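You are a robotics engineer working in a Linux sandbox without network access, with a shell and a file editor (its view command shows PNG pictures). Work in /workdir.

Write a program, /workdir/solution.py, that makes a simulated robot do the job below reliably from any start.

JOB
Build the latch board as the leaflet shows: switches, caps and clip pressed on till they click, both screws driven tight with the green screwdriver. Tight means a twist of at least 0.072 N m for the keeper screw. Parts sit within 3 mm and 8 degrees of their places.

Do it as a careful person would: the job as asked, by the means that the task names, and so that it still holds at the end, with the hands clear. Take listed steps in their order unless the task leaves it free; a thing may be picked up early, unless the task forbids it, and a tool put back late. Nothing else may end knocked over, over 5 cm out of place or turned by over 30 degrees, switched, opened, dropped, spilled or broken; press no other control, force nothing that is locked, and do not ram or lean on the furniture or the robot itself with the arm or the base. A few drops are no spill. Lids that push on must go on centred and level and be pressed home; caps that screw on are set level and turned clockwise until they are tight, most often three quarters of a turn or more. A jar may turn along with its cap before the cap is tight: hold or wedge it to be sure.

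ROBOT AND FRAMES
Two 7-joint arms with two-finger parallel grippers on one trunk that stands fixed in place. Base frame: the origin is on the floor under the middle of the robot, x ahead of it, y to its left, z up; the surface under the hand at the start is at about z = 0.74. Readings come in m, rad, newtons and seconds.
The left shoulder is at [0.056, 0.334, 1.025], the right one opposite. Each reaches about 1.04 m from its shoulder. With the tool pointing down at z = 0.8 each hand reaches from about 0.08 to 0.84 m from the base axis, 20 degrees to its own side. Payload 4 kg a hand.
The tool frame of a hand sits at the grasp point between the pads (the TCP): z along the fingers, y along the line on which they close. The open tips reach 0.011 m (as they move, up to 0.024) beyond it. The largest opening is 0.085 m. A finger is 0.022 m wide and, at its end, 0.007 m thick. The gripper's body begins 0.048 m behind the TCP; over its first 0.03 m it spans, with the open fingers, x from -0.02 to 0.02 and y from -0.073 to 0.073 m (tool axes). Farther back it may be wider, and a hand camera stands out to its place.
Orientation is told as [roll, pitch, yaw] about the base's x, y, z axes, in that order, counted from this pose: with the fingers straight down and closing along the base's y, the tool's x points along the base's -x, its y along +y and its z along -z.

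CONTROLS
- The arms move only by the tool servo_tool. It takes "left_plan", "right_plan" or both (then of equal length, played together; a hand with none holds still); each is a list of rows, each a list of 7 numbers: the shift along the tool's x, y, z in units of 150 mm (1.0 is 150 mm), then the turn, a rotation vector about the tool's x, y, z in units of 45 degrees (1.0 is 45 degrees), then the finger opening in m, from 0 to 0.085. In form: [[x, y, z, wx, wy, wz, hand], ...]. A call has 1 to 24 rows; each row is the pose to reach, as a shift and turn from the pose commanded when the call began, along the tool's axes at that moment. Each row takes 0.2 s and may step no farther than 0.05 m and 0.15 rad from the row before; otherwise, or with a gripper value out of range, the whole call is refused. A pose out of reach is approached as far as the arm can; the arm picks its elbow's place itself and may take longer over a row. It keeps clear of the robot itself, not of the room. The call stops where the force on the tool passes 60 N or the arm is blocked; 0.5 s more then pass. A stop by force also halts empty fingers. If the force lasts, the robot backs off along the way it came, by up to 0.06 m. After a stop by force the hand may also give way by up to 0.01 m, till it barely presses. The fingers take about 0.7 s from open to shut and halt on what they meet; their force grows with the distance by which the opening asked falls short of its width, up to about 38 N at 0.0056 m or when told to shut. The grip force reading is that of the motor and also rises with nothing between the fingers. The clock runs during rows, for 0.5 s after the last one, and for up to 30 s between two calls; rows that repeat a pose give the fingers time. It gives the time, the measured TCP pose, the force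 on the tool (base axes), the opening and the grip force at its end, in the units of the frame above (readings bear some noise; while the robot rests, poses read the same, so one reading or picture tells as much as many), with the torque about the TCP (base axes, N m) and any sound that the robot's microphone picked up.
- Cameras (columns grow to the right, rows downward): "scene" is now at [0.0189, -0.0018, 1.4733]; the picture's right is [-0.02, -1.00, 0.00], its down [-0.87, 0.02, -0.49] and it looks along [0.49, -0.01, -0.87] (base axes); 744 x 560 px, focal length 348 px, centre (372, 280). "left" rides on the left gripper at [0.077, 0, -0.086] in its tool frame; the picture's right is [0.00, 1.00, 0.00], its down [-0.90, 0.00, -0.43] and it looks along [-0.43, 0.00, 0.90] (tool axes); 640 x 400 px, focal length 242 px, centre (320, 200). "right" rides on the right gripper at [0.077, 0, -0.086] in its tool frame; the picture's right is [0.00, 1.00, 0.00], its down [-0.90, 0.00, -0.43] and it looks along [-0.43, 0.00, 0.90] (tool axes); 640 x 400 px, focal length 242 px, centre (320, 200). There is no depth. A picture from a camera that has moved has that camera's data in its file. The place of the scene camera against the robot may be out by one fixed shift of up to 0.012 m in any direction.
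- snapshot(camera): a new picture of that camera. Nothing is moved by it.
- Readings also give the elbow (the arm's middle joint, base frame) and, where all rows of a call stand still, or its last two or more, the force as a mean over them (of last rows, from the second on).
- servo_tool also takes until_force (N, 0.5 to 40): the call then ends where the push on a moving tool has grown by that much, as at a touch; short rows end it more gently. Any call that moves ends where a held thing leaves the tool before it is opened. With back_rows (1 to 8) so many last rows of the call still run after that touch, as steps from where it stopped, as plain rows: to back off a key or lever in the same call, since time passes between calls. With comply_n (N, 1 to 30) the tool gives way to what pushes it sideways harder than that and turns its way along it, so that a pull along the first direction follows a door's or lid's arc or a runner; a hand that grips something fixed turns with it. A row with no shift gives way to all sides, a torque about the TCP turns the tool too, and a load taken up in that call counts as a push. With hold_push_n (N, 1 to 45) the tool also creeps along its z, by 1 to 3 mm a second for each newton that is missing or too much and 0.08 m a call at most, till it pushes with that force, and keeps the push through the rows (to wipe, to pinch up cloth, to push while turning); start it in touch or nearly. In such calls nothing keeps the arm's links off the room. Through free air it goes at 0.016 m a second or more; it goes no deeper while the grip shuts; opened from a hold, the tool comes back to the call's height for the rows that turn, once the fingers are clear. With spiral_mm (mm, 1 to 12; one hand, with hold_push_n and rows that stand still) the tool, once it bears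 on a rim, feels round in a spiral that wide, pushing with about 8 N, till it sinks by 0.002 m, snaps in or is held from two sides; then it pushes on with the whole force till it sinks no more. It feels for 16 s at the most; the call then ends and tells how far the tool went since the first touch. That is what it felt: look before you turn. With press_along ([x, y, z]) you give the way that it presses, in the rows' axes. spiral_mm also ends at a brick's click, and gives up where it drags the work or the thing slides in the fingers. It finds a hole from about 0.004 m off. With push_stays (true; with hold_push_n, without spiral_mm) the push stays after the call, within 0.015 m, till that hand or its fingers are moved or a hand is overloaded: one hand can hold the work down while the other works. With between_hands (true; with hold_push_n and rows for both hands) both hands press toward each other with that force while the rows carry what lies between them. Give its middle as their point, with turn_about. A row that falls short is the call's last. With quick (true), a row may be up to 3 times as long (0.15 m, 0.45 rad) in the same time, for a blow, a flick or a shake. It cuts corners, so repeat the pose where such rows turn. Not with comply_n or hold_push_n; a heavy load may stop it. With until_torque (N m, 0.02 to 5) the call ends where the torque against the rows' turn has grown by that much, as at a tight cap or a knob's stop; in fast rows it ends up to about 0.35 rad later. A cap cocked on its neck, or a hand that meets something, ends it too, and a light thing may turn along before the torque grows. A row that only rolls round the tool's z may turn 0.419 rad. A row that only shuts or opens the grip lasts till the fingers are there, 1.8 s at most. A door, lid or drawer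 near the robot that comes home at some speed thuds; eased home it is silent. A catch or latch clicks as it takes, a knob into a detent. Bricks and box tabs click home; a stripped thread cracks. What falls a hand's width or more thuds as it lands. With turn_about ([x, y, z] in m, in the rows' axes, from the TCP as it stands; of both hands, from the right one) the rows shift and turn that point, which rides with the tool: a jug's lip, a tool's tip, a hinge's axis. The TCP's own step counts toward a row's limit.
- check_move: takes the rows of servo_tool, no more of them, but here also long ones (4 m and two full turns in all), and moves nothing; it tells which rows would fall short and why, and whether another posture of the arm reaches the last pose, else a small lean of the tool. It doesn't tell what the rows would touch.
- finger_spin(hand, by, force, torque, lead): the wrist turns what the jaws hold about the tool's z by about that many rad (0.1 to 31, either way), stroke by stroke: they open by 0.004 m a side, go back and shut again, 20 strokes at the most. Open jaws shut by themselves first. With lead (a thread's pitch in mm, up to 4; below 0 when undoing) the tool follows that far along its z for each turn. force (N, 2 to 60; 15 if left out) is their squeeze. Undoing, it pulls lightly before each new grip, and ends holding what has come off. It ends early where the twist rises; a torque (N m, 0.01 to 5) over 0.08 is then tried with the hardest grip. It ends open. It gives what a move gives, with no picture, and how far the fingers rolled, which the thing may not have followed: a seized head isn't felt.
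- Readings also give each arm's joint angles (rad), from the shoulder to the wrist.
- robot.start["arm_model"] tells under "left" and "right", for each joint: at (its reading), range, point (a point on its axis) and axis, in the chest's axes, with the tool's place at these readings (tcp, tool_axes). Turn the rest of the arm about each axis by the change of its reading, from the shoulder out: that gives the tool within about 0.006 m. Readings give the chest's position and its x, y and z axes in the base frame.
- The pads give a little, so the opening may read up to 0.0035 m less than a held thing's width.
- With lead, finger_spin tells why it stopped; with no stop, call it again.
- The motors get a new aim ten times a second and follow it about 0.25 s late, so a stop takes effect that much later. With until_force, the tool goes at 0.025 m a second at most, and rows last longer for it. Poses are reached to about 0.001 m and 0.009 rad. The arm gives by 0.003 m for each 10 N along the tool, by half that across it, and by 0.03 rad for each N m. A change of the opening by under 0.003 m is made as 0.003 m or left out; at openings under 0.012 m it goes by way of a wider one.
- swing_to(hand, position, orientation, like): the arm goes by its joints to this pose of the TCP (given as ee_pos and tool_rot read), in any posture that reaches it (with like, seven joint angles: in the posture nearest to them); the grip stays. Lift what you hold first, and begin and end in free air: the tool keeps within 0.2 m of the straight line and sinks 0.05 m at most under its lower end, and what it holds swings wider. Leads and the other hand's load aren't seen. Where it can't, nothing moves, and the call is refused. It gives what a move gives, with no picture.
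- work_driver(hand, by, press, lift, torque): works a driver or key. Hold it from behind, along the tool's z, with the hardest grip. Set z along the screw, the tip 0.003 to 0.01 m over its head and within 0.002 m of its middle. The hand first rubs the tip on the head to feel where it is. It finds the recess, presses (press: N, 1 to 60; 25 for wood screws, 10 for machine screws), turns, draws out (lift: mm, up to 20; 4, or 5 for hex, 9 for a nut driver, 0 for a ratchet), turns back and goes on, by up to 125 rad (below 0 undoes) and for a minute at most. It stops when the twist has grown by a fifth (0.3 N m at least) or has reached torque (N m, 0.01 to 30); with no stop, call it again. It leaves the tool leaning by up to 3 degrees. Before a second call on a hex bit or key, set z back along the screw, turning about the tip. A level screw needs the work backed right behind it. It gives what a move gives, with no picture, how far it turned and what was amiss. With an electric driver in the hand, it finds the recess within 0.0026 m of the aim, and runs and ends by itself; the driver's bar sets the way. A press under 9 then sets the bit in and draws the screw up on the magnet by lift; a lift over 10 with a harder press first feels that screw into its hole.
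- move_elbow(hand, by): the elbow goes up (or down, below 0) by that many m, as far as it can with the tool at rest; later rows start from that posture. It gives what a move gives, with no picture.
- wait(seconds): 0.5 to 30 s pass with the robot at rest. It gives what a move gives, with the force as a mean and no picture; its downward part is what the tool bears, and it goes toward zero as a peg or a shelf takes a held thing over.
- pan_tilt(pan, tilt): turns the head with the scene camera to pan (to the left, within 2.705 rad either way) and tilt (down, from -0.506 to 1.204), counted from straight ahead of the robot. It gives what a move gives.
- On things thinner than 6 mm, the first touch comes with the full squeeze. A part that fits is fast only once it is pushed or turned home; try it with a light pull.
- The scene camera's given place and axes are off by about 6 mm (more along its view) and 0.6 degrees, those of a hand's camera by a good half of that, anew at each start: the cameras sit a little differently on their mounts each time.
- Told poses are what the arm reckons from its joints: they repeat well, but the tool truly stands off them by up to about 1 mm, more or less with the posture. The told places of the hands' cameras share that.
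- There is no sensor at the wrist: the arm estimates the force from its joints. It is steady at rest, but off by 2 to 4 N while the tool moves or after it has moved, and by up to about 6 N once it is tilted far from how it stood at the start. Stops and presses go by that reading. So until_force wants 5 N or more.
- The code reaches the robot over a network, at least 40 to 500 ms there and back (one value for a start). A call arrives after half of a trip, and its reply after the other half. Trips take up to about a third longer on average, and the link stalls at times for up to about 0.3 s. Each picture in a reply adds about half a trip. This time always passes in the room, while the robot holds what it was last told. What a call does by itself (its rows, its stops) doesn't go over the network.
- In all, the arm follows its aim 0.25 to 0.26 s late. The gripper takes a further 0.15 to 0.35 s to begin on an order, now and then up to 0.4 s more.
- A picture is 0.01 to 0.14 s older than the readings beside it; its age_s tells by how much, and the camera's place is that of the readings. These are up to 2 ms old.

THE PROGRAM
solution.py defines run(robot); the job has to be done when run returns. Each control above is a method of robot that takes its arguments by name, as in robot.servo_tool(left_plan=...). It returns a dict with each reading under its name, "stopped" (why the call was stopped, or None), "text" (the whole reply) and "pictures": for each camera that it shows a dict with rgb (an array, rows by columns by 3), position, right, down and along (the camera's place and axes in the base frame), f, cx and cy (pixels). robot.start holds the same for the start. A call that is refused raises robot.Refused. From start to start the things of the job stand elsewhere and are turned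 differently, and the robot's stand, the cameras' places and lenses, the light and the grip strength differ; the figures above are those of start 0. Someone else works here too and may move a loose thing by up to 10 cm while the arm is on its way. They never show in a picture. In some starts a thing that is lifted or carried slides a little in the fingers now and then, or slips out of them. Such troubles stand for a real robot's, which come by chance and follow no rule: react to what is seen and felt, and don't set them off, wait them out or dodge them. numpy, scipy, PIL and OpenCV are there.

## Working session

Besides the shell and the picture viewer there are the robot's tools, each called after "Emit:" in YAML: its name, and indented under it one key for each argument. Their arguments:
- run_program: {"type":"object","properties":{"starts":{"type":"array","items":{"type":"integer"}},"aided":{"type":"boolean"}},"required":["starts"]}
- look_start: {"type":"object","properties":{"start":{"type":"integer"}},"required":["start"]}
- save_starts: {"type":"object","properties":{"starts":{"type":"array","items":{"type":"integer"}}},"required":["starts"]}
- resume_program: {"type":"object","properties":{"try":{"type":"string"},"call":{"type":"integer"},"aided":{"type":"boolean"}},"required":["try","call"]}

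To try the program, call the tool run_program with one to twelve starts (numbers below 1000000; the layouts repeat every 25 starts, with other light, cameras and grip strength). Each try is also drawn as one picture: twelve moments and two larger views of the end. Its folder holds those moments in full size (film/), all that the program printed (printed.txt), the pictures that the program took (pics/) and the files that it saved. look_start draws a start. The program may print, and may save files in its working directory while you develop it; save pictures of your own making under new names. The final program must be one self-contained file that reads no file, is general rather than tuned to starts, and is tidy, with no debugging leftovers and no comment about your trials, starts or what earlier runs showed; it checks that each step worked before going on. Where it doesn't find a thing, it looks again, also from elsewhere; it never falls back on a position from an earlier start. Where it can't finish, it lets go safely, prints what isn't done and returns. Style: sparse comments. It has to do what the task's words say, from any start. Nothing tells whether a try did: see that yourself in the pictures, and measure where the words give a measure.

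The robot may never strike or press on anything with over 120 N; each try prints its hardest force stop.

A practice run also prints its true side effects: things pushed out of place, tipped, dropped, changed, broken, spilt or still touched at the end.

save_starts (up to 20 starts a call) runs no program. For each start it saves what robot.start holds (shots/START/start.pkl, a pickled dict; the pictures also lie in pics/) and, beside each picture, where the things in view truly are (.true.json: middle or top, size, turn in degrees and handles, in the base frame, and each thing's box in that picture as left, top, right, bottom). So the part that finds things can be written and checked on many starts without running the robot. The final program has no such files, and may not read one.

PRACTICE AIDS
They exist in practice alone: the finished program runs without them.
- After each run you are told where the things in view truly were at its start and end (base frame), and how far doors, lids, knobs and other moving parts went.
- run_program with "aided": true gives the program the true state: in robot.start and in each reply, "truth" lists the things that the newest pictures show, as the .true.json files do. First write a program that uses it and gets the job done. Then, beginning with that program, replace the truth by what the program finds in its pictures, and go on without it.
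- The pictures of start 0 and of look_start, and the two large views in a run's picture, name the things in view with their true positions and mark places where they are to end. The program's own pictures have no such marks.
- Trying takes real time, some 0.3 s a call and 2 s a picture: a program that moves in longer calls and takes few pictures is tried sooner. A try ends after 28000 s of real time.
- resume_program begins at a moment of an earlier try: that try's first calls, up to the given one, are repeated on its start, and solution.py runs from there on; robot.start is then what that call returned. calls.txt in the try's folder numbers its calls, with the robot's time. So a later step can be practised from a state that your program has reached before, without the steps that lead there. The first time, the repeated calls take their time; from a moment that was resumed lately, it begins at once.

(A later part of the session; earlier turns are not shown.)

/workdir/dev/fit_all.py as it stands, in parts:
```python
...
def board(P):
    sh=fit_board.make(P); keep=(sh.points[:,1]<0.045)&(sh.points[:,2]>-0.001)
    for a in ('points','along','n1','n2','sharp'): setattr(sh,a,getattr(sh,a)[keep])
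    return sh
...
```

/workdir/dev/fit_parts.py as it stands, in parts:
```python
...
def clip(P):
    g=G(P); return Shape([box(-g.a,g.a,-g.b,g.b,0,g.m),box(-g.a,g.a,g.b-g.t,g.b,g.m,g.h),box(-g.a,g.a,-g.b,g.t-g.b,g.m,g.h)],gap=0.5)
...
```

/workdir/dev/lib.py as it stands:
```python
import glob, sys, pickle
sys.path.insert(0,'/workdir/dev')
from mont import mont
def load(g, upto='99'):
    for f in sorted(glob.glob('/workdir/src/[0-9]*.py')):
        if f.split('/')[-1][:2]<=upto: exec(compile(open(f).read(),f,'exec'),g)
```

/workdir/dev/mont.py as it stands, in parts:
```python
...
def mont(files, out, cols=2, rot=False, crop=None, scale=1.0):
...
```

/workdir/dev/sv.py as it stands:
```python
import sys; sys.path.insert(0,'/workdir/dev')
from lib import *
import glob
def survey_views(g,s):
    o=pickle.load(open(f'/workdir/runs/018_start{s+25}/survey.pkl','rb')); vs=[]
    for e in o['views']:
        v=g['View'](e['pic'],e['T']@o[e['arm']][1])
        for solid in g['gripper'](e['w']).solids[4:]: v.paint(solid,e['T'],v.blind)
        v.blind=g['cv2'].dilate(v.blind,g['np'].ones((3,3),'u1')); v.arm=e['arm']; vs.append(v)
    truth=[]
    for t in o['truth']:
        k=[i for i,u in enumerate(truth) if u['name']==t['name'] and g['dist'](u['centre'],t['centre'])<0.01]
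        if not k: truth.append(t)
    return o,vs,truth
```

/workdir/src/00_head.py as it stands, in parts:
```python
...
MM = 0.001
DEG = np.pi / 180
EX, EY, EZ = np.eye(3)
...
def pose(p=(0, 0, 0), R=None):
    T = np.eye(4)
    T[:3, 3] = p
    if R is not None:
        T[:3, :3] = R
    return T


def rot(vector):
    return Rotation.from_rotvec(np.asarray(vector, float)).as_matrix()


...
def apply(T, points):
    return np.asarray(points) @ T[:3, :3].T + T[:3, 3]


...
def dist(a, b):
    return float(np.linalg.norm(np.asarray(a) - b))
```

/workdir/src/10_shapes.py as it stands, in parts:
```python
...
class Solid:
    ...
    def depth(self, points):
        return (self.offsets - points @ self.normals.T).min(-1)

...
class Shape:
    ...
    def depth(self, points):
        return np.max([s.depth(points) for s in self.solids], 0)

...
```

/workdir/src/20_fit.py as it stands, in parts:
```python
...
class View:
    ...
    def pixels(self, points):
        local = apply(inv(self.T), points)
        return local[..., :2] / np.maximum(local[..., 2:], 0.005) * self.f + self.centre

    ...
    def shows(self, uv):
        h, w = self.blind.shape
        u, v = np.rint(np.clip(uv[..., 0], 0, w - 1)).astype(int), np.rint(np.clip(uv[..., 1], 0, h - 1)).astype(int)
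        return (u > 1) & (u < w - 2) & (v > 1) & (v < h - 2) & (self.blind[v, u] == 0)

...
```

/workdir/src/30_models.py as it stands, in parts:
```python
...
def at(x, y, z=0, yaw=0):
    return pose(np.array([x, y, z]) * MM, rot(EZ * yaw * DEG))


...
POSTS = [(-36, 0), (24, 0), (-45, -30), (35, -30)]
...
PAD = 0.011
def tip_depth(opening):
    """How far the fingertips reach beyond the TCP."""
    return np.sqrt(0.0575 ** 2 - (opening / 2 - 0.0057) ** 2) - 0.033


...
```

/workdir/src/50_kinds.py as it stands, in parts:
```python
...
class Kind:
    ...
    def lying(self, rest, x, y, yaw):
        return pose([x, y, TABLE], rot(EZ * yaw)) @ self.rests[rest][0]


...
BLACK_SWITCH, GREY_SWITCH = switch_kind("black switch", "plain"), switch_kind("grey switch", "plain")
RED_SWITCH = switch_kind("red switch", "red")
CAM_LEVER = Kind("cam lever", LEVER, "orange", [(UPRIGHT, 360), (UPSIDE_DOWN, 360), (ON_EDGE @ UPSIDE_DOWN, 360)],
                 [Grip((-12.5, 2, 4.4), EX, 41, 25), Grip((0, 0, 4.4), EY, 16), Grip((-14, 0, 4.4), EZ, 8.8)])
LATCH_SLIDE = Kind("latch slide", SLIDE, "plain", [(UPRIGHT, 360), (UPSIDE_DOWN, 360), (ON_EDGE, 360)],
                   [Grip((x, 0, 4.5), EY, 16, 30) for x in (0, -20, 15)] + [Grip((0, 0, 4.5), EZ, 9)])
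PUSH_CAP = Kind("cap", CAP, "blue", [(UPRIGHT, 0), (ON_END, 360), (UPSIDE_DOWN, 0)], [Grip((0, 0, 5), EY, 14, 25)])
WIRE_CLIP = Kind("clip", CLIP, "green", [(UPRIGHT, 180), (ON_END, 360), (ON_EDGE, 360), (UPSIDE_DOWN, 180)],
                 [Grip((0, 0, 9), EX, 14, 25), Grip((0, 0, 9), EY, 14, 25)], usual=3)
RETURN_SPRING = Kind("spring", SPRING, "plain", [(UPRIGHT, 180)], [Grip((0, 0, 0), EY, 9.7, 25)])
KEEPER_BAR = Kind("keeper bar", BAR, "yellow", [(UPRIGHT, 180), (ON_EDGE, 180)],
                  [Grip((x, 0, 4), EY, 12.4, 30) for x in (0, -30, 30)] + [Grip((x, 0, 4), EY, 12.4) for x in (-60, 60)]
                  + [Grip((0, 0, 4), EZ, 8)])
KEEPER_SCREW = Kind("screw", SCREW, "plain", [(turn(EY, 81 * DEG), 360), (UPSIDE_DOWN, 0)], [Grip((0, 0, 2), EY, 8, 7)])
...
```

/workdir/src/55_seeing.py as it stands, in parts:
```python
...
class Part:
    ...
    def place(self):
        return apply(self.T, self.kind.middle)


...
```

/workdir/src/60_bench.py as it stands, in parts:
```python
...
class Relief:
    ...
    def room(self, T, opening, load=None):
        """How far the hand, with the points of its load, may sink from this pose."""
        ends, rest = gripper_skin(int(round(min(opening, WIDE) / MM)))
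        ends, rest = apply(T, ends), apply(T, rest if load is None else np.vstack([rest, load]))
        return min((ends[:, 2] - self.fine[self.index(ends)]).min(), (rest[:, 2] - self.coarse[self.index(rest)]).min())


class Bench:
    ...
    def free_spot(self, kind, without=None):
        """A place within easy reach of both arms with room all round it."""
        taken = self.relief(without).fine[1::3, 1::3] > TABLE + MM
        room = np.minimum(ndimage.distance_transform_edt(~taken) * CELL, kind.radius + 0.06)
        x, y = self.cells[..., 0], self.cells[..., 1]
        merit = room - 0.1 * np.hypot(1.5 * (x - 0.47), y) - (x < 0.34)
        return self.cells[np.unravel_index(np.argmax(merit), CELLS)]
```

View /tmp/m.png

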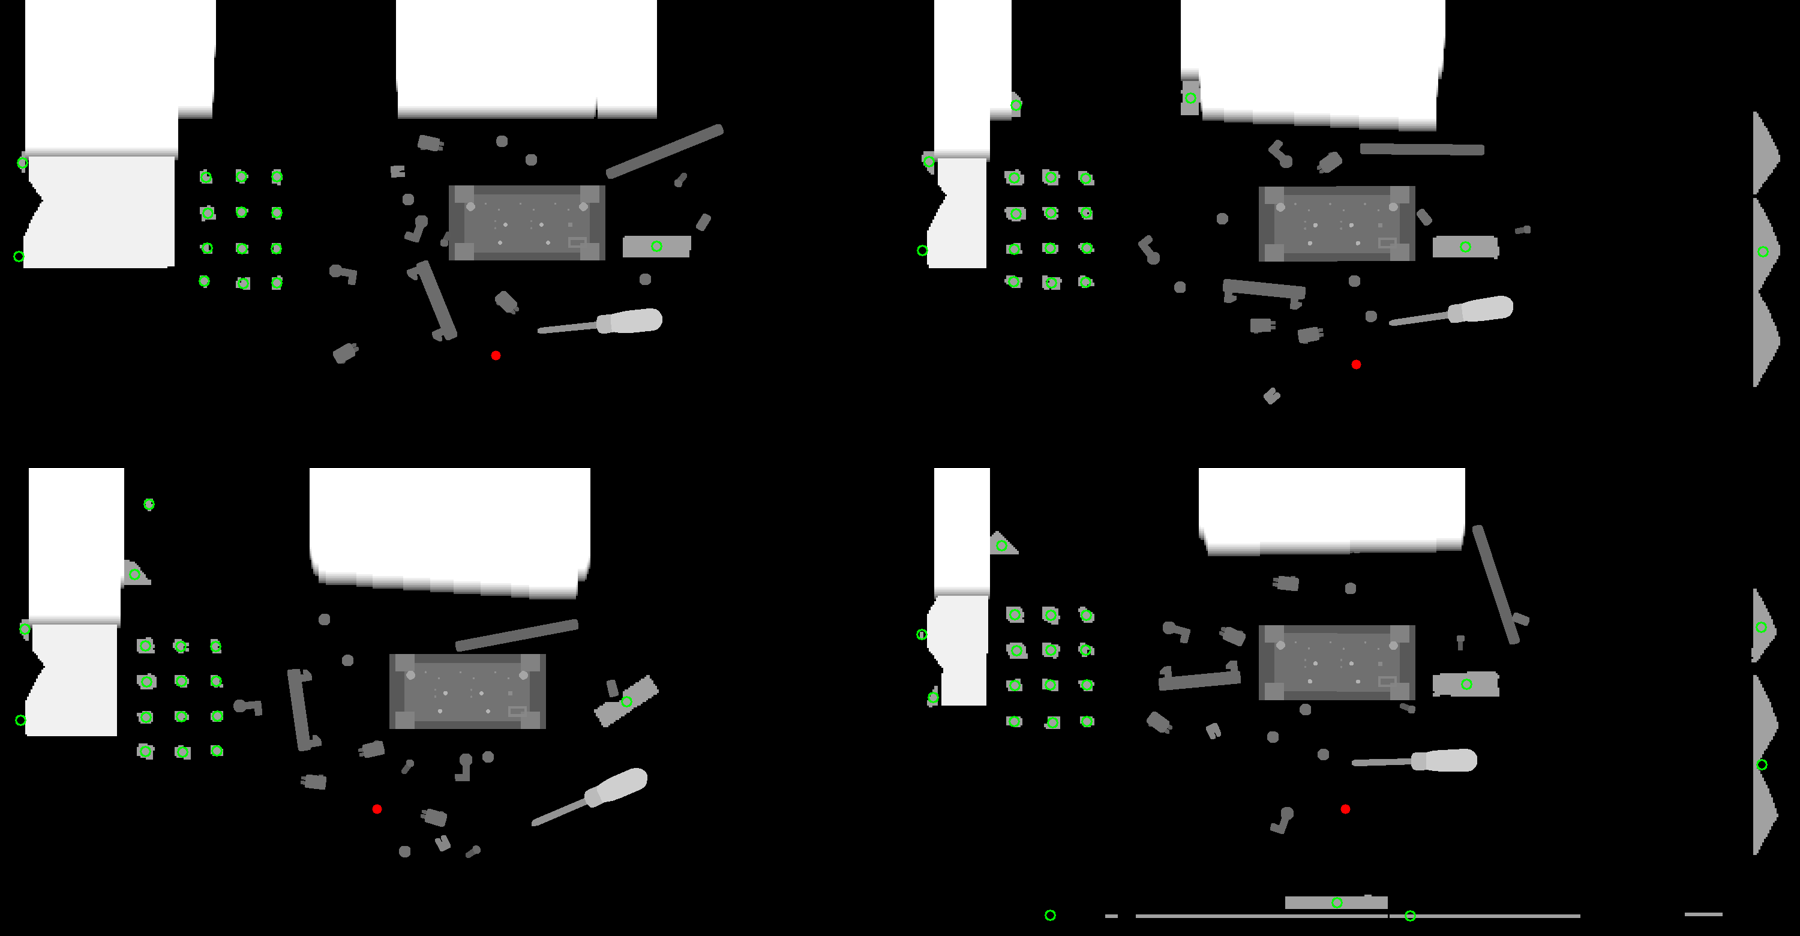

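```bash
cd /workdir; cat > src/65_plan.py <<'E'


# ---------------------------------------------------------------- choosing grasps

CLEAR = 0.8 * MM
RELEASE = 6 * MM
SEAT = -1
RELAY_COST = 3.0


@functools.lru_cache(None)
def faces(kind, grip):
    """Points (from the grip's own) where both pads can bear, and points where the part is too wide for them."""
    grid = (np.indices((41, 41)).reshape(2, -1).T - 20) * MM @ np.array([e for e in (EX, EY, EZ) if not e @ grip.axis])

    def inside(reach):
        return [kind.shape.depth(grip.point + grid + s * reach * grip.axis) > 0 for s in (1, -1)]
    return grid[np.all(inside(grip.width / 2 - 0.6 * MM), 0)], grid[np.any(inside(grip.width / 2 + MM), 0)]


def bite(kind, grip, R, floors):
    """The tool's pose on the part with the most pad on it and the tips clear of the floors, and that area."""
    x, z, side = R[:, 0], R[:, 2], np.arange(-8, 8.1, 0.5) * MM
    deep = np.min([(apply(F, grip.point)[2] - CLEAR - PAD * abs(F[2, :3] @ x) - side * (F[2, :3] @ x)) / -(F[2, :3] @ z)
                   for F in floors] + [np.full(len(side), 0.012)], 0)
    bearing, wide = (np.minimum(PAD - np.abs(points @ x + side[:, None]), deep[:, None] - points @ z)
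                     for points in faces(kind, grip))
    area = np.clip(bearing / (3 * MM), 0, 1).sum(1) * np.all(wide < -1.5 * MM, 1)
    k = np.argmax(area * (1 - 15 * np.abs(side)))
    return pose(grip.point - side[k] * x + (deep[k] - tip_depth(grip.width)) * z, R), area[k]


@functools.lru_cache(None)
def grasps(kind, source, target):
    """The grasps that can take a part from one rest to another or to its seat: grips, tool poses and costs."""
    standing = pose([0, 0, 4 * MM]) if kind is KEEPER_SCREW else kind.rests[0][0]
    floors = kind.rests[source][0], standing if target == SEAT else kind.rests[target][0]
    found = []
    for grip, sign, angle in itertools.product(kind.grips, (1, -1), np.arange(0, 360, 5) * DEG):
        y = sign * grip.axis
        z = rot(y * angle) @ (EX if grip.axis is EZ else -EZ)
        leans = np.array([np.arccos(np.clip(-F[2, :3] @ z, -1, 1)) / DEG for F in floors])
        limits = (grip.lean or -1, 80 if kind is KEEPER_SCREW else grip.lean or -1) if target == SEAT else (60, 60)
        if np.all(leans < np.add(limits, 0.1)) and all(abs(F[2, :3] @ y) < 0.01 for F in floors):
            R = np.c_[np.cross(y, z), y, z]
            G, area = bite(kind, grip, R, floors)
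            share = area / np.count_nonzero(np.abs(faces(kind, grip)[0] @ R[:, 0]) < PAD)
            if share > 0.12:
                found.append((grip, G, 0.4 * (leans[0] / 30) ** 2 + 0.6 * (1 - share) + 8 * dist(grip.point, kind.middle)))
    return [f[0] for f in found], np.reshape([f[1] for f in found], (-1, 4, 4)), np.array([f[2] for f in found])


def turned(T, about, period):
    """A pose and those that look the same when it is turned about the vertical."""
    return np.array([pose(about, rot(EZ * a)) @ pose(-about) @ T for a in np.arange(0, 359 * DEG, period or 15 * DEG)])


def effort(arms, places, G):
    """What each grasp costs each arm at each place of the part: [place, arm, grasp]."""
    strain = np.stack([arm.strain(places[:, None] @ G) for arm in arms], 1)
    return np.where(strain < 1, 1.2 * strain ** 2, np.inf)


class Transfer:
    """One pick and place: the arm takes the part lying at `start` with the tool at `start @ G`."""

    def __init__(self, arm, grip, start, G, opening, goal, rest):
        self.arm, self.grip, self.start, self.G, self.opening, self.goal, self.rest = arm, grip, start, G, opening, goal, rest


def plan(bench, arms, part, seats):
    """The first transfer on the easiest way to one of the seats, by way of a free spot if need be."""
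    kind, relief, spot = part.kind, bench.relief(part), bench.free_spot(part.kind, part)
    places = {r: np.array([kind.lying(r, *spot[:2], a) for a in np.arange(0, 360, 15) * DEG]) for r in range(len(kind.rests))}
    places[SEAT] = np.array(seats)
    starts = turned(part.T, part.place, kind.rests[part.rest][1])

    @functools.lru_cache(None)
    def arrival(source, target):
        grips, G, cost = grasps(kind, source, target)
        cost = effort(arms, places[target], G) + cost
        if target == SEAT:
            for p, g in np.argwhere(np.isfinite(cost).any(1)):
                if relief.room(places[SEAT][p] @ G[g], grips[g].width + RELEASE) < -0.6 * MM:
                    cost[p, :, g] = np.inf
        return cost
    pairs = [(a, b) for a in places for b in places if a != SEAT and (b != SEAT or a == 0) and len(grasps(kind, a, b)[0])]
    steps = {(a, b): (effort(arms, places[a], grasps(kind, a, b)[1])[:, None] + arrival(a, b)).min((2, 3)) for a, b in pairs}
    left = {r: np.full(len(places[r]), 0 if r == SEAT else np.inf) for r in places}
    for a, b in pairs * 4:
        left[a] = np.minimum(left[a], RELAY_COST + (steps[a, b] + left[b]).min(1))
    options = []
    for target in (b for a, b in pairs if a == part.rest):
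        onward = arrival(part.rest, target) + left[target][:, None, None]
        first = effort(arms, starts, grasps(kind, part.rest, target)[1]) + onward.min(0)
        options += [(first[s, k, g] + extra, target, s, k, g, gap, onward[:, k, g])
                    for s, k, g in np.argwhere(np.isfinite(first)) for gap, extra in ((12, 0), (8, 0.3), (5, 1))]
    for cost, target, s, k, g, gap, onward in sorted(options, key=lambda o: o[0]):
        grip, G = (v[g] for v in grasps(kind, part.rest, target)[:2])
        if min(relief.room(starts[s] @ G, grip.width + w * MM) for w in (gap, 0)) > -MM:
            for p in np.argsort(onward)[:4]:
                if np.isfinite(onward[p]) and relief.room(places[target][p] @ G, grip.width + RELEASE) > -0.6 * MM:
                    return Transfer(arms[k], grip, starts[s], G, grip.width + gap * MM, places[target][p], target)
    return None
E
cat > dev/fake.py <<'E'
import sys,time; sys.path.insert(0,'/workdir/dev')
from sv import *
def fake(g,s):
    d=pickle.load(open(f'/tmp/bench{s}.pkl','rb')); b=g['Bench']()
    for k in ('board','fixture','tape','big','clutter','heights'): setattr(b,k,d[k])
    K={k.name:k for k in g['KINDS']}; b.loose=[g['Part'](K[n],r,T,sc) for n,r,T,sc in d['loose']]
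    class Rb: start=d['start']
    link=g['Link'](Rb); return b,[g['Arm'](link,n) for n in('left','right')]
E
cat > /tmp/p.py <<'E'
import sys; sys.path.insert(0,'/workdir/dev')
from fake import *
load(globals(),'65')
np.set_printoptions(precision=2,suppress=True,linewidth=200)
STEPS=[(BLACK_SWITCH,at(-58,30),360),(RED_SWITCH,at(0,30),360),(GREY_SWITCH,at(58,30),360),(CAM_LEVER,at(-36,0),360),(CAM_LEVER,at(24,0),360),(LATCH_SLIDE,at(0,-30),360)]+[(PUSH_CAP,at(x,y,9),0) for x,y in POSTS]+[(WIRE_CLIP,at(72,0),180),(RETURN_SPRING,at(84,-30,8.4),180),(KEEPER_BAR,at(0,30,11),180),(KEEPER_SCREW,at(-94,30,24),0),(KEEPER_SCREW,at(94,30,24),0)]
for s in map(int,sys.argv[1:]):
    b,arms=fake(globals(),s); t0=time.time(); out=[]
    for kind,local,period in STEPS:
        c=sorted([p for p in b.loose if p.kind is kind and p.score>0.665],key=lambda p:-p.place[1]); txt=kind.name.split()[0][:5]+':'
        if not c: out.append(txt+'none'); b.seated.append((kind.shape,local)); continue
        p=c[0]; S=b.board@local; seats=turned(S,S[:3,3],period*DEG)
        for n in range(5):
            m=plan(b,arms,p,seats)
            if m is None: txt+=f'FAIL{p.place[:2]}'; break
            T=m.start@m.G; Q=m.goal@m.G
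            txt+=f"{m.arm.name[0]}{np.arccos(-T[2,2])/DEG:.0f}/{np.arccos(-Q[2,2])/DEG:.0f}({m.arm.strain(T):.1f},{m.arm.strain(Q):.1f}){'' if m.opening-m.grip.width>.01 else '!'}"
            if m.rest==SEAT: break
            txt+='>'; p.T,p.rest=m.goal,m.rest
        b.loose.remove(p); b.seated.append((kind.shape,local if kind is not RETURN_SPRING else at(84,-30,4.9))); out.append(txt)
    print(s,round(time.time()-t0),*out,flush=True)
E
export OMP_NUM_THREADS=1; python /tmp/p.py 0 1 2 3 4 5 > /tmp/o1 2>&1 & python /tmp/p.py 6 7 8 9 10 11 > /tmp/o2 2>&1; wait; cat /tmp/o1 /tmp/o2
```

```text
0 3 black:l5/5(0.3,0.0) red:l0/0(0.0,0.0) grey:l5/5(0.0,0.2) cam:l45/45(0.8,0.0)!>l0/0(0.1,0.0) cam:l0/0(0.1,0.0) latch:l0/0(0.0,0.0) cap:l0/0(0.0,0.0) cap:l0/0(0.0,0.0) cap:l0/0(0.0,0.0) cap:r15/15(0.0,0.0) clip:r30/60(0.0,0.0)>l0/0(0.0,0.0) sprin:r5/5(0.0,0.0) keepe:FAIL[ 0.79 -0.09] screw:l1/80(0.0,0.0) screw:r1/80(0.2,0.0)
1 1 black:r30/30(0.8,0.0) red:r0/0(0.0,0.0) grey:r0/0(0.0,0.0) cam:l10/10(0.0,0.0) cam:r5/5(0.0,0.0) latch:r0/0(0.0,0.0) cap:l10/10(0.0,0.0) cap:r15/15(0.2,0.0) cap:r10/10(0.0,0.0) cap:r0/0(0.0,0.0) clip:r40/50(0.9,0.0)>r0/0(0.0,0.0) sprin:r0/0(0.0,0.0) keepe:r10/10(0.2,0.0) screw:FAIL[0.62 0.  ] screw:r1/80(0.0,0.0)
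2 1 black:l0/0(0.1,0.0) red:r45/45(0.4,0.0)>l0/0(0.0,0.0) grey:l5/5(0.0,0.2) cam:l0/0(0.0,0.0) cam:l0/0(0.1,0.0) latch:l0/0(0.0,0.0) cap:l0/0(0.0,0.0) cap:l10/10(0.2,0.0) cap:l15/15(0.0,0.0) cap:l0/0(0.0,0.0) clip:l30/60(0.0,0.0)>l0/0(0.0,0.0) sprin:r0/0(0.0,0.0) keepe:r20/20(0.0,0.0) screw:r39/39(0.0,0.0)>l1/80(0.0,0.0) screw:r1/80(0.9,0.0)
3 1 black:l0/0(0.8,0.0) red:l0/0(0.0,0.0) grey:l15/15(0.2,0.0) cam:l0/0(0.0,0.3) cam:l0/0(0.0,0.0) latch:l0/0(0.0,0.0) cap:l0/0(0.0,0.0) cap:l0/0(0.0,0.0) cap:l0/0(0.0,0.0) cap:l0/0(0.0,0.0) clip:r0/0(0.0,0.0)>l30/60(0.0,0.0)>l0/0(0.0,0.0) sprin:l5/5(0.0,0.0) keepe:r20/20(0.0,0.0) screw:l21/21(0.0,0.0)>l1/80(0.0,0.0) screw:r1/80(0.0,0.0)
4 1 black:l10/10(0.5,0.4) red:l5/5(0.0,0.1) grey:r0/0(0.0,0.0) cam:l0/0(0.0,0.0) cam:l10/10(0.2,0.0) latch:l0/0(0.0,0.0) cap:l0/0(0.0,0.0) cap:l0/0(0.0,0.0) cap:l0/0(0.0,0.0) cap:l0/0(0.0,0.0) clip:l30/60(0.0,0.0)>r0/0(0.0,0.0) sprin:r15/15(0.0,0.0)! keepe:r30/30(0.7,0.0) screw:r6/75(0.0,0.0) screw:none
5 1 black:l0/0(0.0,0.0) red:l5/5(0.0,0.1) grey:r0/0(0.0,0.0) cam:l20/20(0.0,0.0)>l0/0(0.0,0.0) cam:l0/0(0.0,0.0) latch:r5/5(0.0,0.0) cap:l0/0(0.0,0.0) cap:l0/0(0.0,0.0) cap:l0/0(0.0,0.0) cap:r0/0(0.0,0.0) clip:r30/60(0.0,0.0)>r0/0(0.0,0.0) sprin:r0/0(0.0,0.0) keepe:r30/30(0.5,0.0) screw:r1/80(0.9,0.7) screw:r6/75(0.1,0.0)
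6 3 black:l5/5(0.0,0.0) red:l10/10(0.0,0.3) grey:r0/0(0.0,0.0) cam:l5/5(0.0,0.0) cam:r0/0(0.0,0.0) latch:l0/0(0.0,0.0) cap:l10/10(0.0,0.0) cap:l5/5(0.0,0.0) cap:l0/0(0.0,0.0) cap:r0/0(0.0,0.0) clip:l30/60(0.0,0.0)>r0/0(0.0,0.0) sprin:r5/5(0.0,0.0)! keepe:r10/10(0.8,0.0) screw:l1/80(0.0,0.0) screw:r1/80(0.0,0.0)
7 1 black:l10/10(0.0,0.3) red:l20/20(0.0,0.3) grey:FAIL[0.83 0.11] cam:l0/0(0.2,0.3) cam:l5/5(0.0,0.2) latch:l0/0(0.0,0.0) cap:l5/5(0.0,0.0) cap:l10/10(0.0,0.0) cap:l0/0(0.0,0.0) cap:l25/25(0.3,0.0) clip:r30/60(0.0,0.0)>r5/5(0.0,0.1) sprin:r25/25(0.0,0.0)! keepe:r25/25(0.0,0.4) screw:FAIL[ 0.88 -0.01] screw:r1/80(0.3,0.2)!
8 1 black:l0/0(0.0,0.2) red:l10/10(0.0,0.2) grey:l15/15(0.2,0.6) cam:l0/0(0.0,0.0) cam:l15/15(0.2,0.0)>r0/0(0.0,0.0) latch:l0/0(0.0,0.0) cap:l0/0(0.0,0.0) cap:r0/0(0.0,0.0) cap:r15/15(0.0,0.0) cap:r0/0(0.0,0.0) clip:r30/60(0.0,0.0)>r0/0(0.0,0.0) sprin:r5/5(0.3,0.0) keepe:l20/20(0.0,0.0) screw:r6/75(0.0,0.0) screw:r1/80(0.4,0.0)
9 1 black:l0/0(0.0,0.3) red:l10/10(0.0,0.3) grey:r25/25(0.2,0.0) cam:l0/0(0.3,0.0) cam:r0/0(0.0,0.0) latch:l0/0(0.0,0.0) cap:l0/0(0.0,0.0) cap:l10/10(0.0,0.0) cap:r0/0(0.0,0.0) cap:r0/0(0.0,0.0) clip:l30/60(0.0,0.0)>r0/0(0.0,0.0) sprin:r5/5(0.0,0.0) keepe:r0/0(0.3,0.2) screw:l1/80(0.0,0.0) screw:r1/80(0.0,0.0)
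10 1 black:l10/10(0.8,0.9) red:l10/10(0.0,0.3) grey:FAIL[0.82 0.2 ] cam:l0/0(0.0,0.1) cam:l5/5(0.1,0.0) latch:l0/0(0.0,0.0) cap:l0/0(0.0,0.0) cap:l5/5(0.0,0.0) cap:l15/15(0.0,0.0) cap:r0/0(0.0,0.0) clip:l30/60(0.0,0.0)>r0/0(0.0,0.0) sprin:FAIL[ 0.69 -0.17] keepe:r15/15(0.2,0.0) screw:l1/80(0.0,0.0) screw:r34/34(0.8,0.0)>r1/80(0.0,0.0)
11 1 black:r5/5(0.3,0.1) red:FAIL[0.8  0.18] grey:r15/15(0.0,0.0) cam:r0/0(0.0,0.2) cam:r0/0(0.0,0.0) latch:r0/0(0.0,0.0) cap:r0/0(0.0,0.0) cap:r15/15(0.0,0.0) cap:r0/0(0.0,0.0) cap:r0/0(0.0,0.0) clip:r30/60(0.1,0.0)>r0/0(0.0,0.0) sprin:r0/0(0.0,0.0) keepe:r0/0(0.0,0.0) screw:l1/80(0.0,0.0) screw:r1/80(0.0,0.0)
```

```bash
cd /workdir; cat > /tmp/a.py <<'E'
import sys; sys.path.insert(0,'/workdir/dev')
from sv import *
load(globals(),'60')
ims=[]
for s,name,near in ((1,'keeper screw',(0.62,0)),(10,'return spring',(0.69,-0.17)),(4,'keeper screw',(0.78,-0.08)),(7,'return spring',(0.7,-0.3)),(5,'keeper screw',(0.8,0))):
    o,vs,truth=survey_views(globals(),s)
    t=min([t for t in truth if t['name']==name],key=lambda t:dist(t['centre'][:2],near)); print(s,t); c=np.array(t['centre'])
    vv=sorted([v for v in vs if v.shows(v.pixels(c))],key=lambda v:dist(v.eye,c))[:2]
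    for v in vv:
        u,w=v.pixels(c); ims.append(cv2.resize(cv2.getRectSubPix(v.rgb.astype('u1'),(90,70),(u,w)),None,fx=4,fy=4,interpolation=cv2.INTER_CUBIC))
mont(ims,'/tmp/m.png',cols=4,rot=True)
E
python /tmp/a.py
```

```text
1 {'name': 'keeper screw', 'centre': [0.618, 0.003, 0.747], 'size': [0.009, 0.009, 0.02], 'yaw': 83.0, 'tilt': 58, 'foot_top_z': [0.736, 0.757]}
10 {'name': 'return spring', 'centre': [0.694, -0.169, 0.745], 'size': [0.022, 0.01, 0.01], 'yaw': -4.0, 'tilt': 0, 'foot_top_z': [0.74, 0.75]}
4 {'name': 'keeper screw', 'centre': [0.783, -0.077, 0.743], 'size': [0.009, 0.009, 0.02], 'yaw': 1.0, 'tilt': 81, 'foot_top_z': [0.736, 0.751]}
7 {'name': 'return spring', 'centre': [0.766, -0.288, 0.745], 'size': [0.022, 0.01, 0.01], 'yaw': -116.0, 'tilt': 165, 'foot_top_z': [0.739, 0.751]}
5 {'name': 'keeper screw', 'centre': [0.722, -0.082, 0.743], 'size': [0.009, 0.009, 0.02], 'yaw': 44.0, 'tilt': 81, 'foot_top_z': [0.736, 0.75]}
```

View /tmp/m.png

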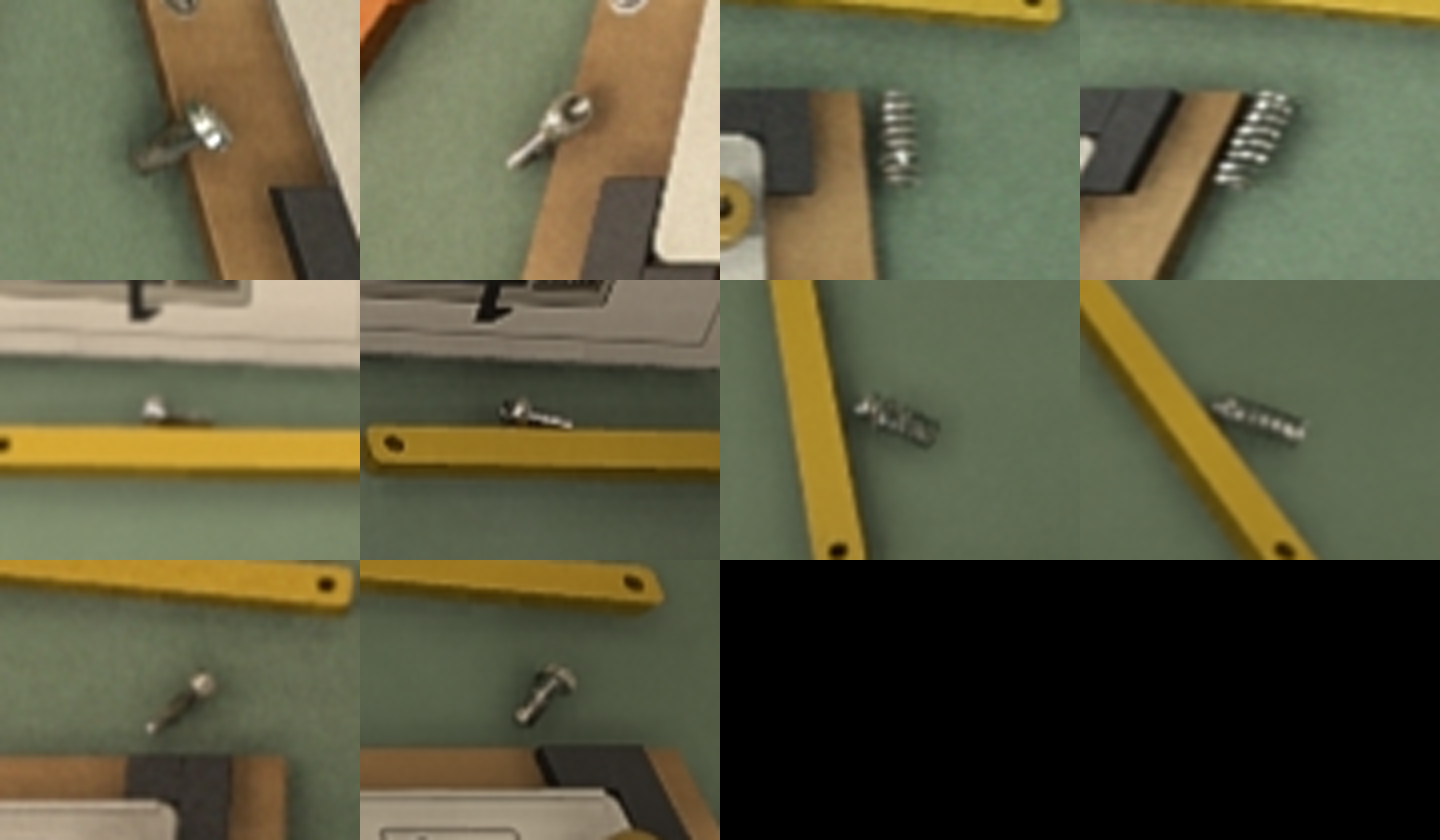

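```bash
cd /workdir; for r in 004 005 006 007 008; do echo == $r; grep -hE "^(touch|push|spiral|press|in |set|lowest|held|down|shut)" runs/${r}_start0/printed.txt | sed -E 's/ q \[[^]]*\]//; s/ r=\[[^]]*\]//' | cut -c1-210; done | head -120
```

```text
== 004
== 005
down d=[-0.17  0.18 -0.62] F [-0.2  0.1 -1.7] w 33.5 
shut d=[-0.17  0.28 -0.62] F [-0.2  0.  -1.6] w 19.6 
held [-0.33 -0.66 -0.57] [ 0.36 -0.1   0.3 ] 0.39 before [-0.33 -0.36 -0.62]
settled d=[0.11 0.57 0.46] F [-0.5  0.7  2.7] w 19.6 
push d=[-0.02 -0.28  0.89] F [-2.1  3.6  8.3] w 19.6 
== 006
press 6 d=[-0.1   0.2   0.72] F [-0.9 -0.8  0.9] w 0.0 stopped in row 7 (left hand): the force on the tool changed by as much as was asked; the commanded pose now lies on the row's line, as far along as the too
press 10 d=[-0.    0.1   0.72] F [-1.3 -0.7  1.1] w 0.0 stopped in row 6 (left hand): the force on the tool changed by as much as was asked; the commanded pose now lies on the row's line, as far along as the to
press 10 d=[-0.    0.1   0.72] F [-1.5 -0.5  1.2] w 0.0 stopped in row 6 (left hand): the force on the tool changed by as much as was asked; the commanded pose now lies on the row's line, as far along as the to
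press 10 d=[-0.    0.    0.72] F [-1.4 -0.5  1.2] w 0.0 stopped in row 5 (left hand): the force on the tool changed by as much as was asked; the commanded pose now lies on the row's line, as far along as the to
down d=[ 0.08  0.12 -0.11] F [1.3 2.3 0.4] w 32.8 
shut d=[0.18 0.22 0.19] F [1.4 2.4 0.6] w 16.8 
held [-0.07  0.01  0.13] [-0.06 -0.02 -0.13] 0.65 before [ 0.13 -0.16  0.18]
spiral d=[-0.88  1.21  2.92] F [ 0.8  0.3 -0.2] w 16.8 the left tool went since the first touch: [-0.0013, 0.0005, 0.0] | stopped in row 3 (left hand): it sank and bears again, or is held from two sides; the co
down d=[-0.35  0.24  0.58] F [-1.3  0.4 -0.2] w 32.8 
shut d=[-0.35  0.24  0.58] F [-1.2  0.4 -0.1] w 16.8 
held [-0.47 -0.05  0.5 ] [-0.17 -0.29  0.13] 0.53 before [-0.1  -0.38  0.56]
touch d=[ 0.31 -0.54  6.87] F [1.3 0.5 3. ] w 16.8 stopped in row 6 (left hand): the force on the tool changed by as much as was asked; the commanded pose now lies on the row's line, as far along as the tool go
down d=[-0.03 -0.1   0.15] F [-0.2 -0.2  0.3] w 56.8 
shut d=[-0.03  0.    0.45] F [-0.2 -0.2  0.5] w 40.8 
held [-0.11 -0.17  0.57] [-0.27 -0.03  0.02] 0.53 before [-0.11  0.11  0.39]
touch d=[ 0.51  0.13 14.34] F [-0.4 -0.6  1.3] w 40.8 stopped in row 6 (left hand): the force on the tool changed by as much as was asked; the commanded pose now lies on the row's line, as far along as the tool
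spiral d=[-1.39  0.13 -0.46] F [ 1.3  1.1 -0.2] w 40.8 the left tool went since the first touch: [-0.0021, 0.0006, -0.0002] | stopped in row 3 (left hand): it sank and bears again, or is held from two sides; th
down d=[0.22 0.31 0.31] F [ 1.3  1.1 -0.9] w 32.0 
shut d=[0.22 0.31 0.41] F [ 1.2  1.2 -1.1] w 15.9 
held [-0.72  0.01  0.65] [ 0.19 -0.5   0.12] 0.72 before [-0.42  0.14  0.41]
touch d=[ 0.85 -0.4   3.64] F [-0.8  2.3  1.2] w 15.9 stopped in row 11 (left hand): the force on the tool changed by as much as was asked; the commanded pose now lies on the row's line, as far along as the too
spiral d=[0.85 0.5  2.84] F [-6.  -0.9  7.3] w 15.9 the left tool went since the first touch: [0.0002, 0.001, -0.0006]
down d=[ 0.77  0.55 -0.15] F [-0.4  1.  -1. ] w 30.0 
shut d=[ 0.67  0.45 -0.15] F [-0.4  0.9 -1. ] w 14.0 
held [ 0.37  0.   -0.07] [ 0.   -0.2   0.12] 0.63 before [ 0.5   0.67 -0.15]
touch d=[ 0.28 -0.37  2.14] F [-0.7 -0.1  1.5] w 14.0 stopped in row 6 (left hand): the force on the tool changed by as much as was asked; the commanded pose now lies on the row's line, as far along as the tool
spiral d=[-1.62  0.13  1.04] F [0.7 0.6 0.6] w 14.0 the left tool went since the first touch: [-0.0022, 0.0006, -0.0011] | heard: snap | stopped in row 3 (left hand): it sank and bears again, or is held from tw
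== 007
press 15 d=[ 0.2  -0.4   0.51] F [0.2 1.7 0.1] w 0.0 stopped in row 9 (left hand): FORCE
press 20 d=[ 0.2  -0.4   0.51] F [-0.9  1.5  1.3] w 0.0 stopped in row 9 (left hand): FORCE
press 25 d=[ 0.6  -0.4   0.51] F [-0.4  1.6  0.9] w 0.0 stopped in row 11 (left hand): FORCE
press 30 d=[ 0.6  -0.5   0.01] F [-10.4   5.2  28.1] w 0.0 
press 35 d=[ 0.6   0.   -0.59] F [-2.   0.9  3.4] w 0.0 heard: snap | stops so far: 1, the hardest at 60 N | stopped in row 11 (left hand): the force on the tool passed its limit at 60 N (the readings are from 
press 40 d=[ 2.57 -1.6  -0.83] F [-8.   2.9 24.8] w 0.0 stops so far: 1, the hardest at 60 N
press -45 d=[ 2.47 -1.6  -1.13] F [-17.1   6.8  44.9] w 0.0 stops so far: 1, the hardest at 60 N
press -15 d=[ 2.13 -0.2   0.44] F [-4.5  2.7 14.7] w 0.0 stops so far: 1, the hardest at 60 N
press -20 d=[ 2.23 -0.3   0.34] F [-6.9  4.  20.1] w 0.0 stops so far: 1, the hardest at 60 N
press -25 d=[ 2.33 -0.5   0.24] F [-9.3  5.3 25.3] w 0.0 stops so far: 1, the hardest at 60 N
press -30 d=[ 2.03 -0.6  -0.86] F [-11.1   5.9  29.8] w 0.0 heard: snap | stops so far: 1, the hardest at 60 N
down d=[-0.18  0.32  0.57] F [-1.5 -0.4 -2.5] w 26.0 stops so far: 1, the hardest at 60 N
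shut d=[-0.18  0.72  0.57] F [-1.2 -0.1 -2.1] w 9.6 stops so far: 1, the hardest at 60 N
held [-0.56  0.24  0.57] [-0.32  0.03 -0.5 ] 0.39 before [ 0.03 -0.62  0.58]
touch d=[0.36 0.57 3.33] F [-0.6 -0.6 -4.1] w 9.6 stops so far: 1, the hardest at 60 N
down d=[ 0.35 -0.37 -0.65] F [-0.2  0.2 -2.7] w 30.4 stops so far: 1, the hardest at 60 N
shut d=[ 0.25 -0.27 -0.45] F [-0.1  0.1 -2.6] w 14.0 stops so far: 1, the hardest at 60 N
held [-0.21 -0.16 -0.34] [ 0.05 -0.46 -0.12] 0.72 before [-0.18 -0.15 -0.55]
set d=[ 0.5   0.05 -0.14] F [ 0.4 -0.3 -1.4] w 14.0 stops so far: 1, the hardest at 60 N | stopped in row 4 (right hand): FORCE
down d=[-0.83 -0.09 -0.07] F [ 0.7 -0.6 -4.3] w 30.4 hardest press of base, trunk or arm so far: 49 N | stops so far: 2, the hardest at 60 N
shut d=[-0.73 -0.09  0.13] F [ 0.7 -0.6 -4.1] w 14.0 hardest press of base, trunk or arm so far: 49 N | stops so far: 2, the hardest at 60 N
held [ 0.03 -0.11 -0.11] [-0.01 -0.28 -0.33] 0.61 before [-0.3   0.66 -0.17]
lowest -6.043753648271699 0.0
set d=[0.35 0.2  5.06] F [-0.5 -1.5 -2.1] w 14.0 hardest press of base, trunk or arm so far: 49 N | stops so far: 2, the hardest at 60 N | stopped in row 2 (right hand): FORCE
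down d=[-0.27 -0.12 -0.31] F [-1.1  0.5 -2.4] w 30.0 hardest press of base, trunk or arm so far: 49 N | stops so far: 2, the hardest at 60 N
shut d=[-0.17 -0.32 -0.01] F [-0.7 -0.3 -4.1] w 14.0 hardest press of base, trunk or arm so far: 49 N | stops so far: 2, the hardest at 60 N
held [-0.15 -0.13  0.09] [0.04 0.25 0.01] 0.67 before [ 0.25  0.29 -0.07]
touch d=[0.21 0.05 0.28] F [-1.3  0.8 -1.8] w 14.0 hardest press of base, trunk or arm so far: 49 N | stops so far: 2, the hardest at 60 N | stopped in row 7 (right hand): FORCE
push 15 d=[1.41 0.65 0.28] F [-0.5 -1.3 -1.8] w 14.0 hardest press of base, trunk or arm so far: 49 N | stops so far: 2, the hardest at 60 N | stopped in row 8 (right hand): FORCE
push 25 d=[ 0.81  0.85 -0.82] F [-0.9 -0.2  0.9] w 14.0 heard: snap | hardest press of base, trunk or arm so far: 49 N | stops so far: 2, the hardest at 60 N | stopped in row 11 (right hand): FORCE
== 008
down d=[ 0.32 -0.06 -0.1 ] F [ 0.7 -0.4 -3.4] w 28.8 
shut d=[ 0.32 -0.06  0.  ] F [ 0.8 -0.5 -3.5] w 12.4 
held [-0.21 -0.01  0.64] [ 0.02 -0.18 -0.26] 0.63 before [-0.01  0.29  0.02]
touch d=[ 0.89 -0.03  0.44] F [ 0.5  0.3 -0.4] w 12.4 
down d=[ 0.43  0.32 -0.98] F [-1.4  1.6  3.3] w 20.4 
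shut d=[ 0.43  0.12 -0.78] F [-0.7  1.2  1.5] w 8.8 
held [-3.99  0.42 20.59] [ 0.97 -0.03 -0.23]
in d=[-0.13  0.18 -7.73] F [ 0.8 -0.6  2.2] w 8.8 
down d=[ 0.17 -0.1  -0.98] F [ 0.6 -0.7  3. ] w 20.0 
shut d=[ 0.47  0.3  -0.78] F [ 0.6 -0.5  1.7] w 8.8 
held [-4.13  0.58 20.56] [ 0.98  0.01 -0.22]
in d=[-0.12  0.22 -7.16] F [0.2 0.4 3.1] w 8.8 
```

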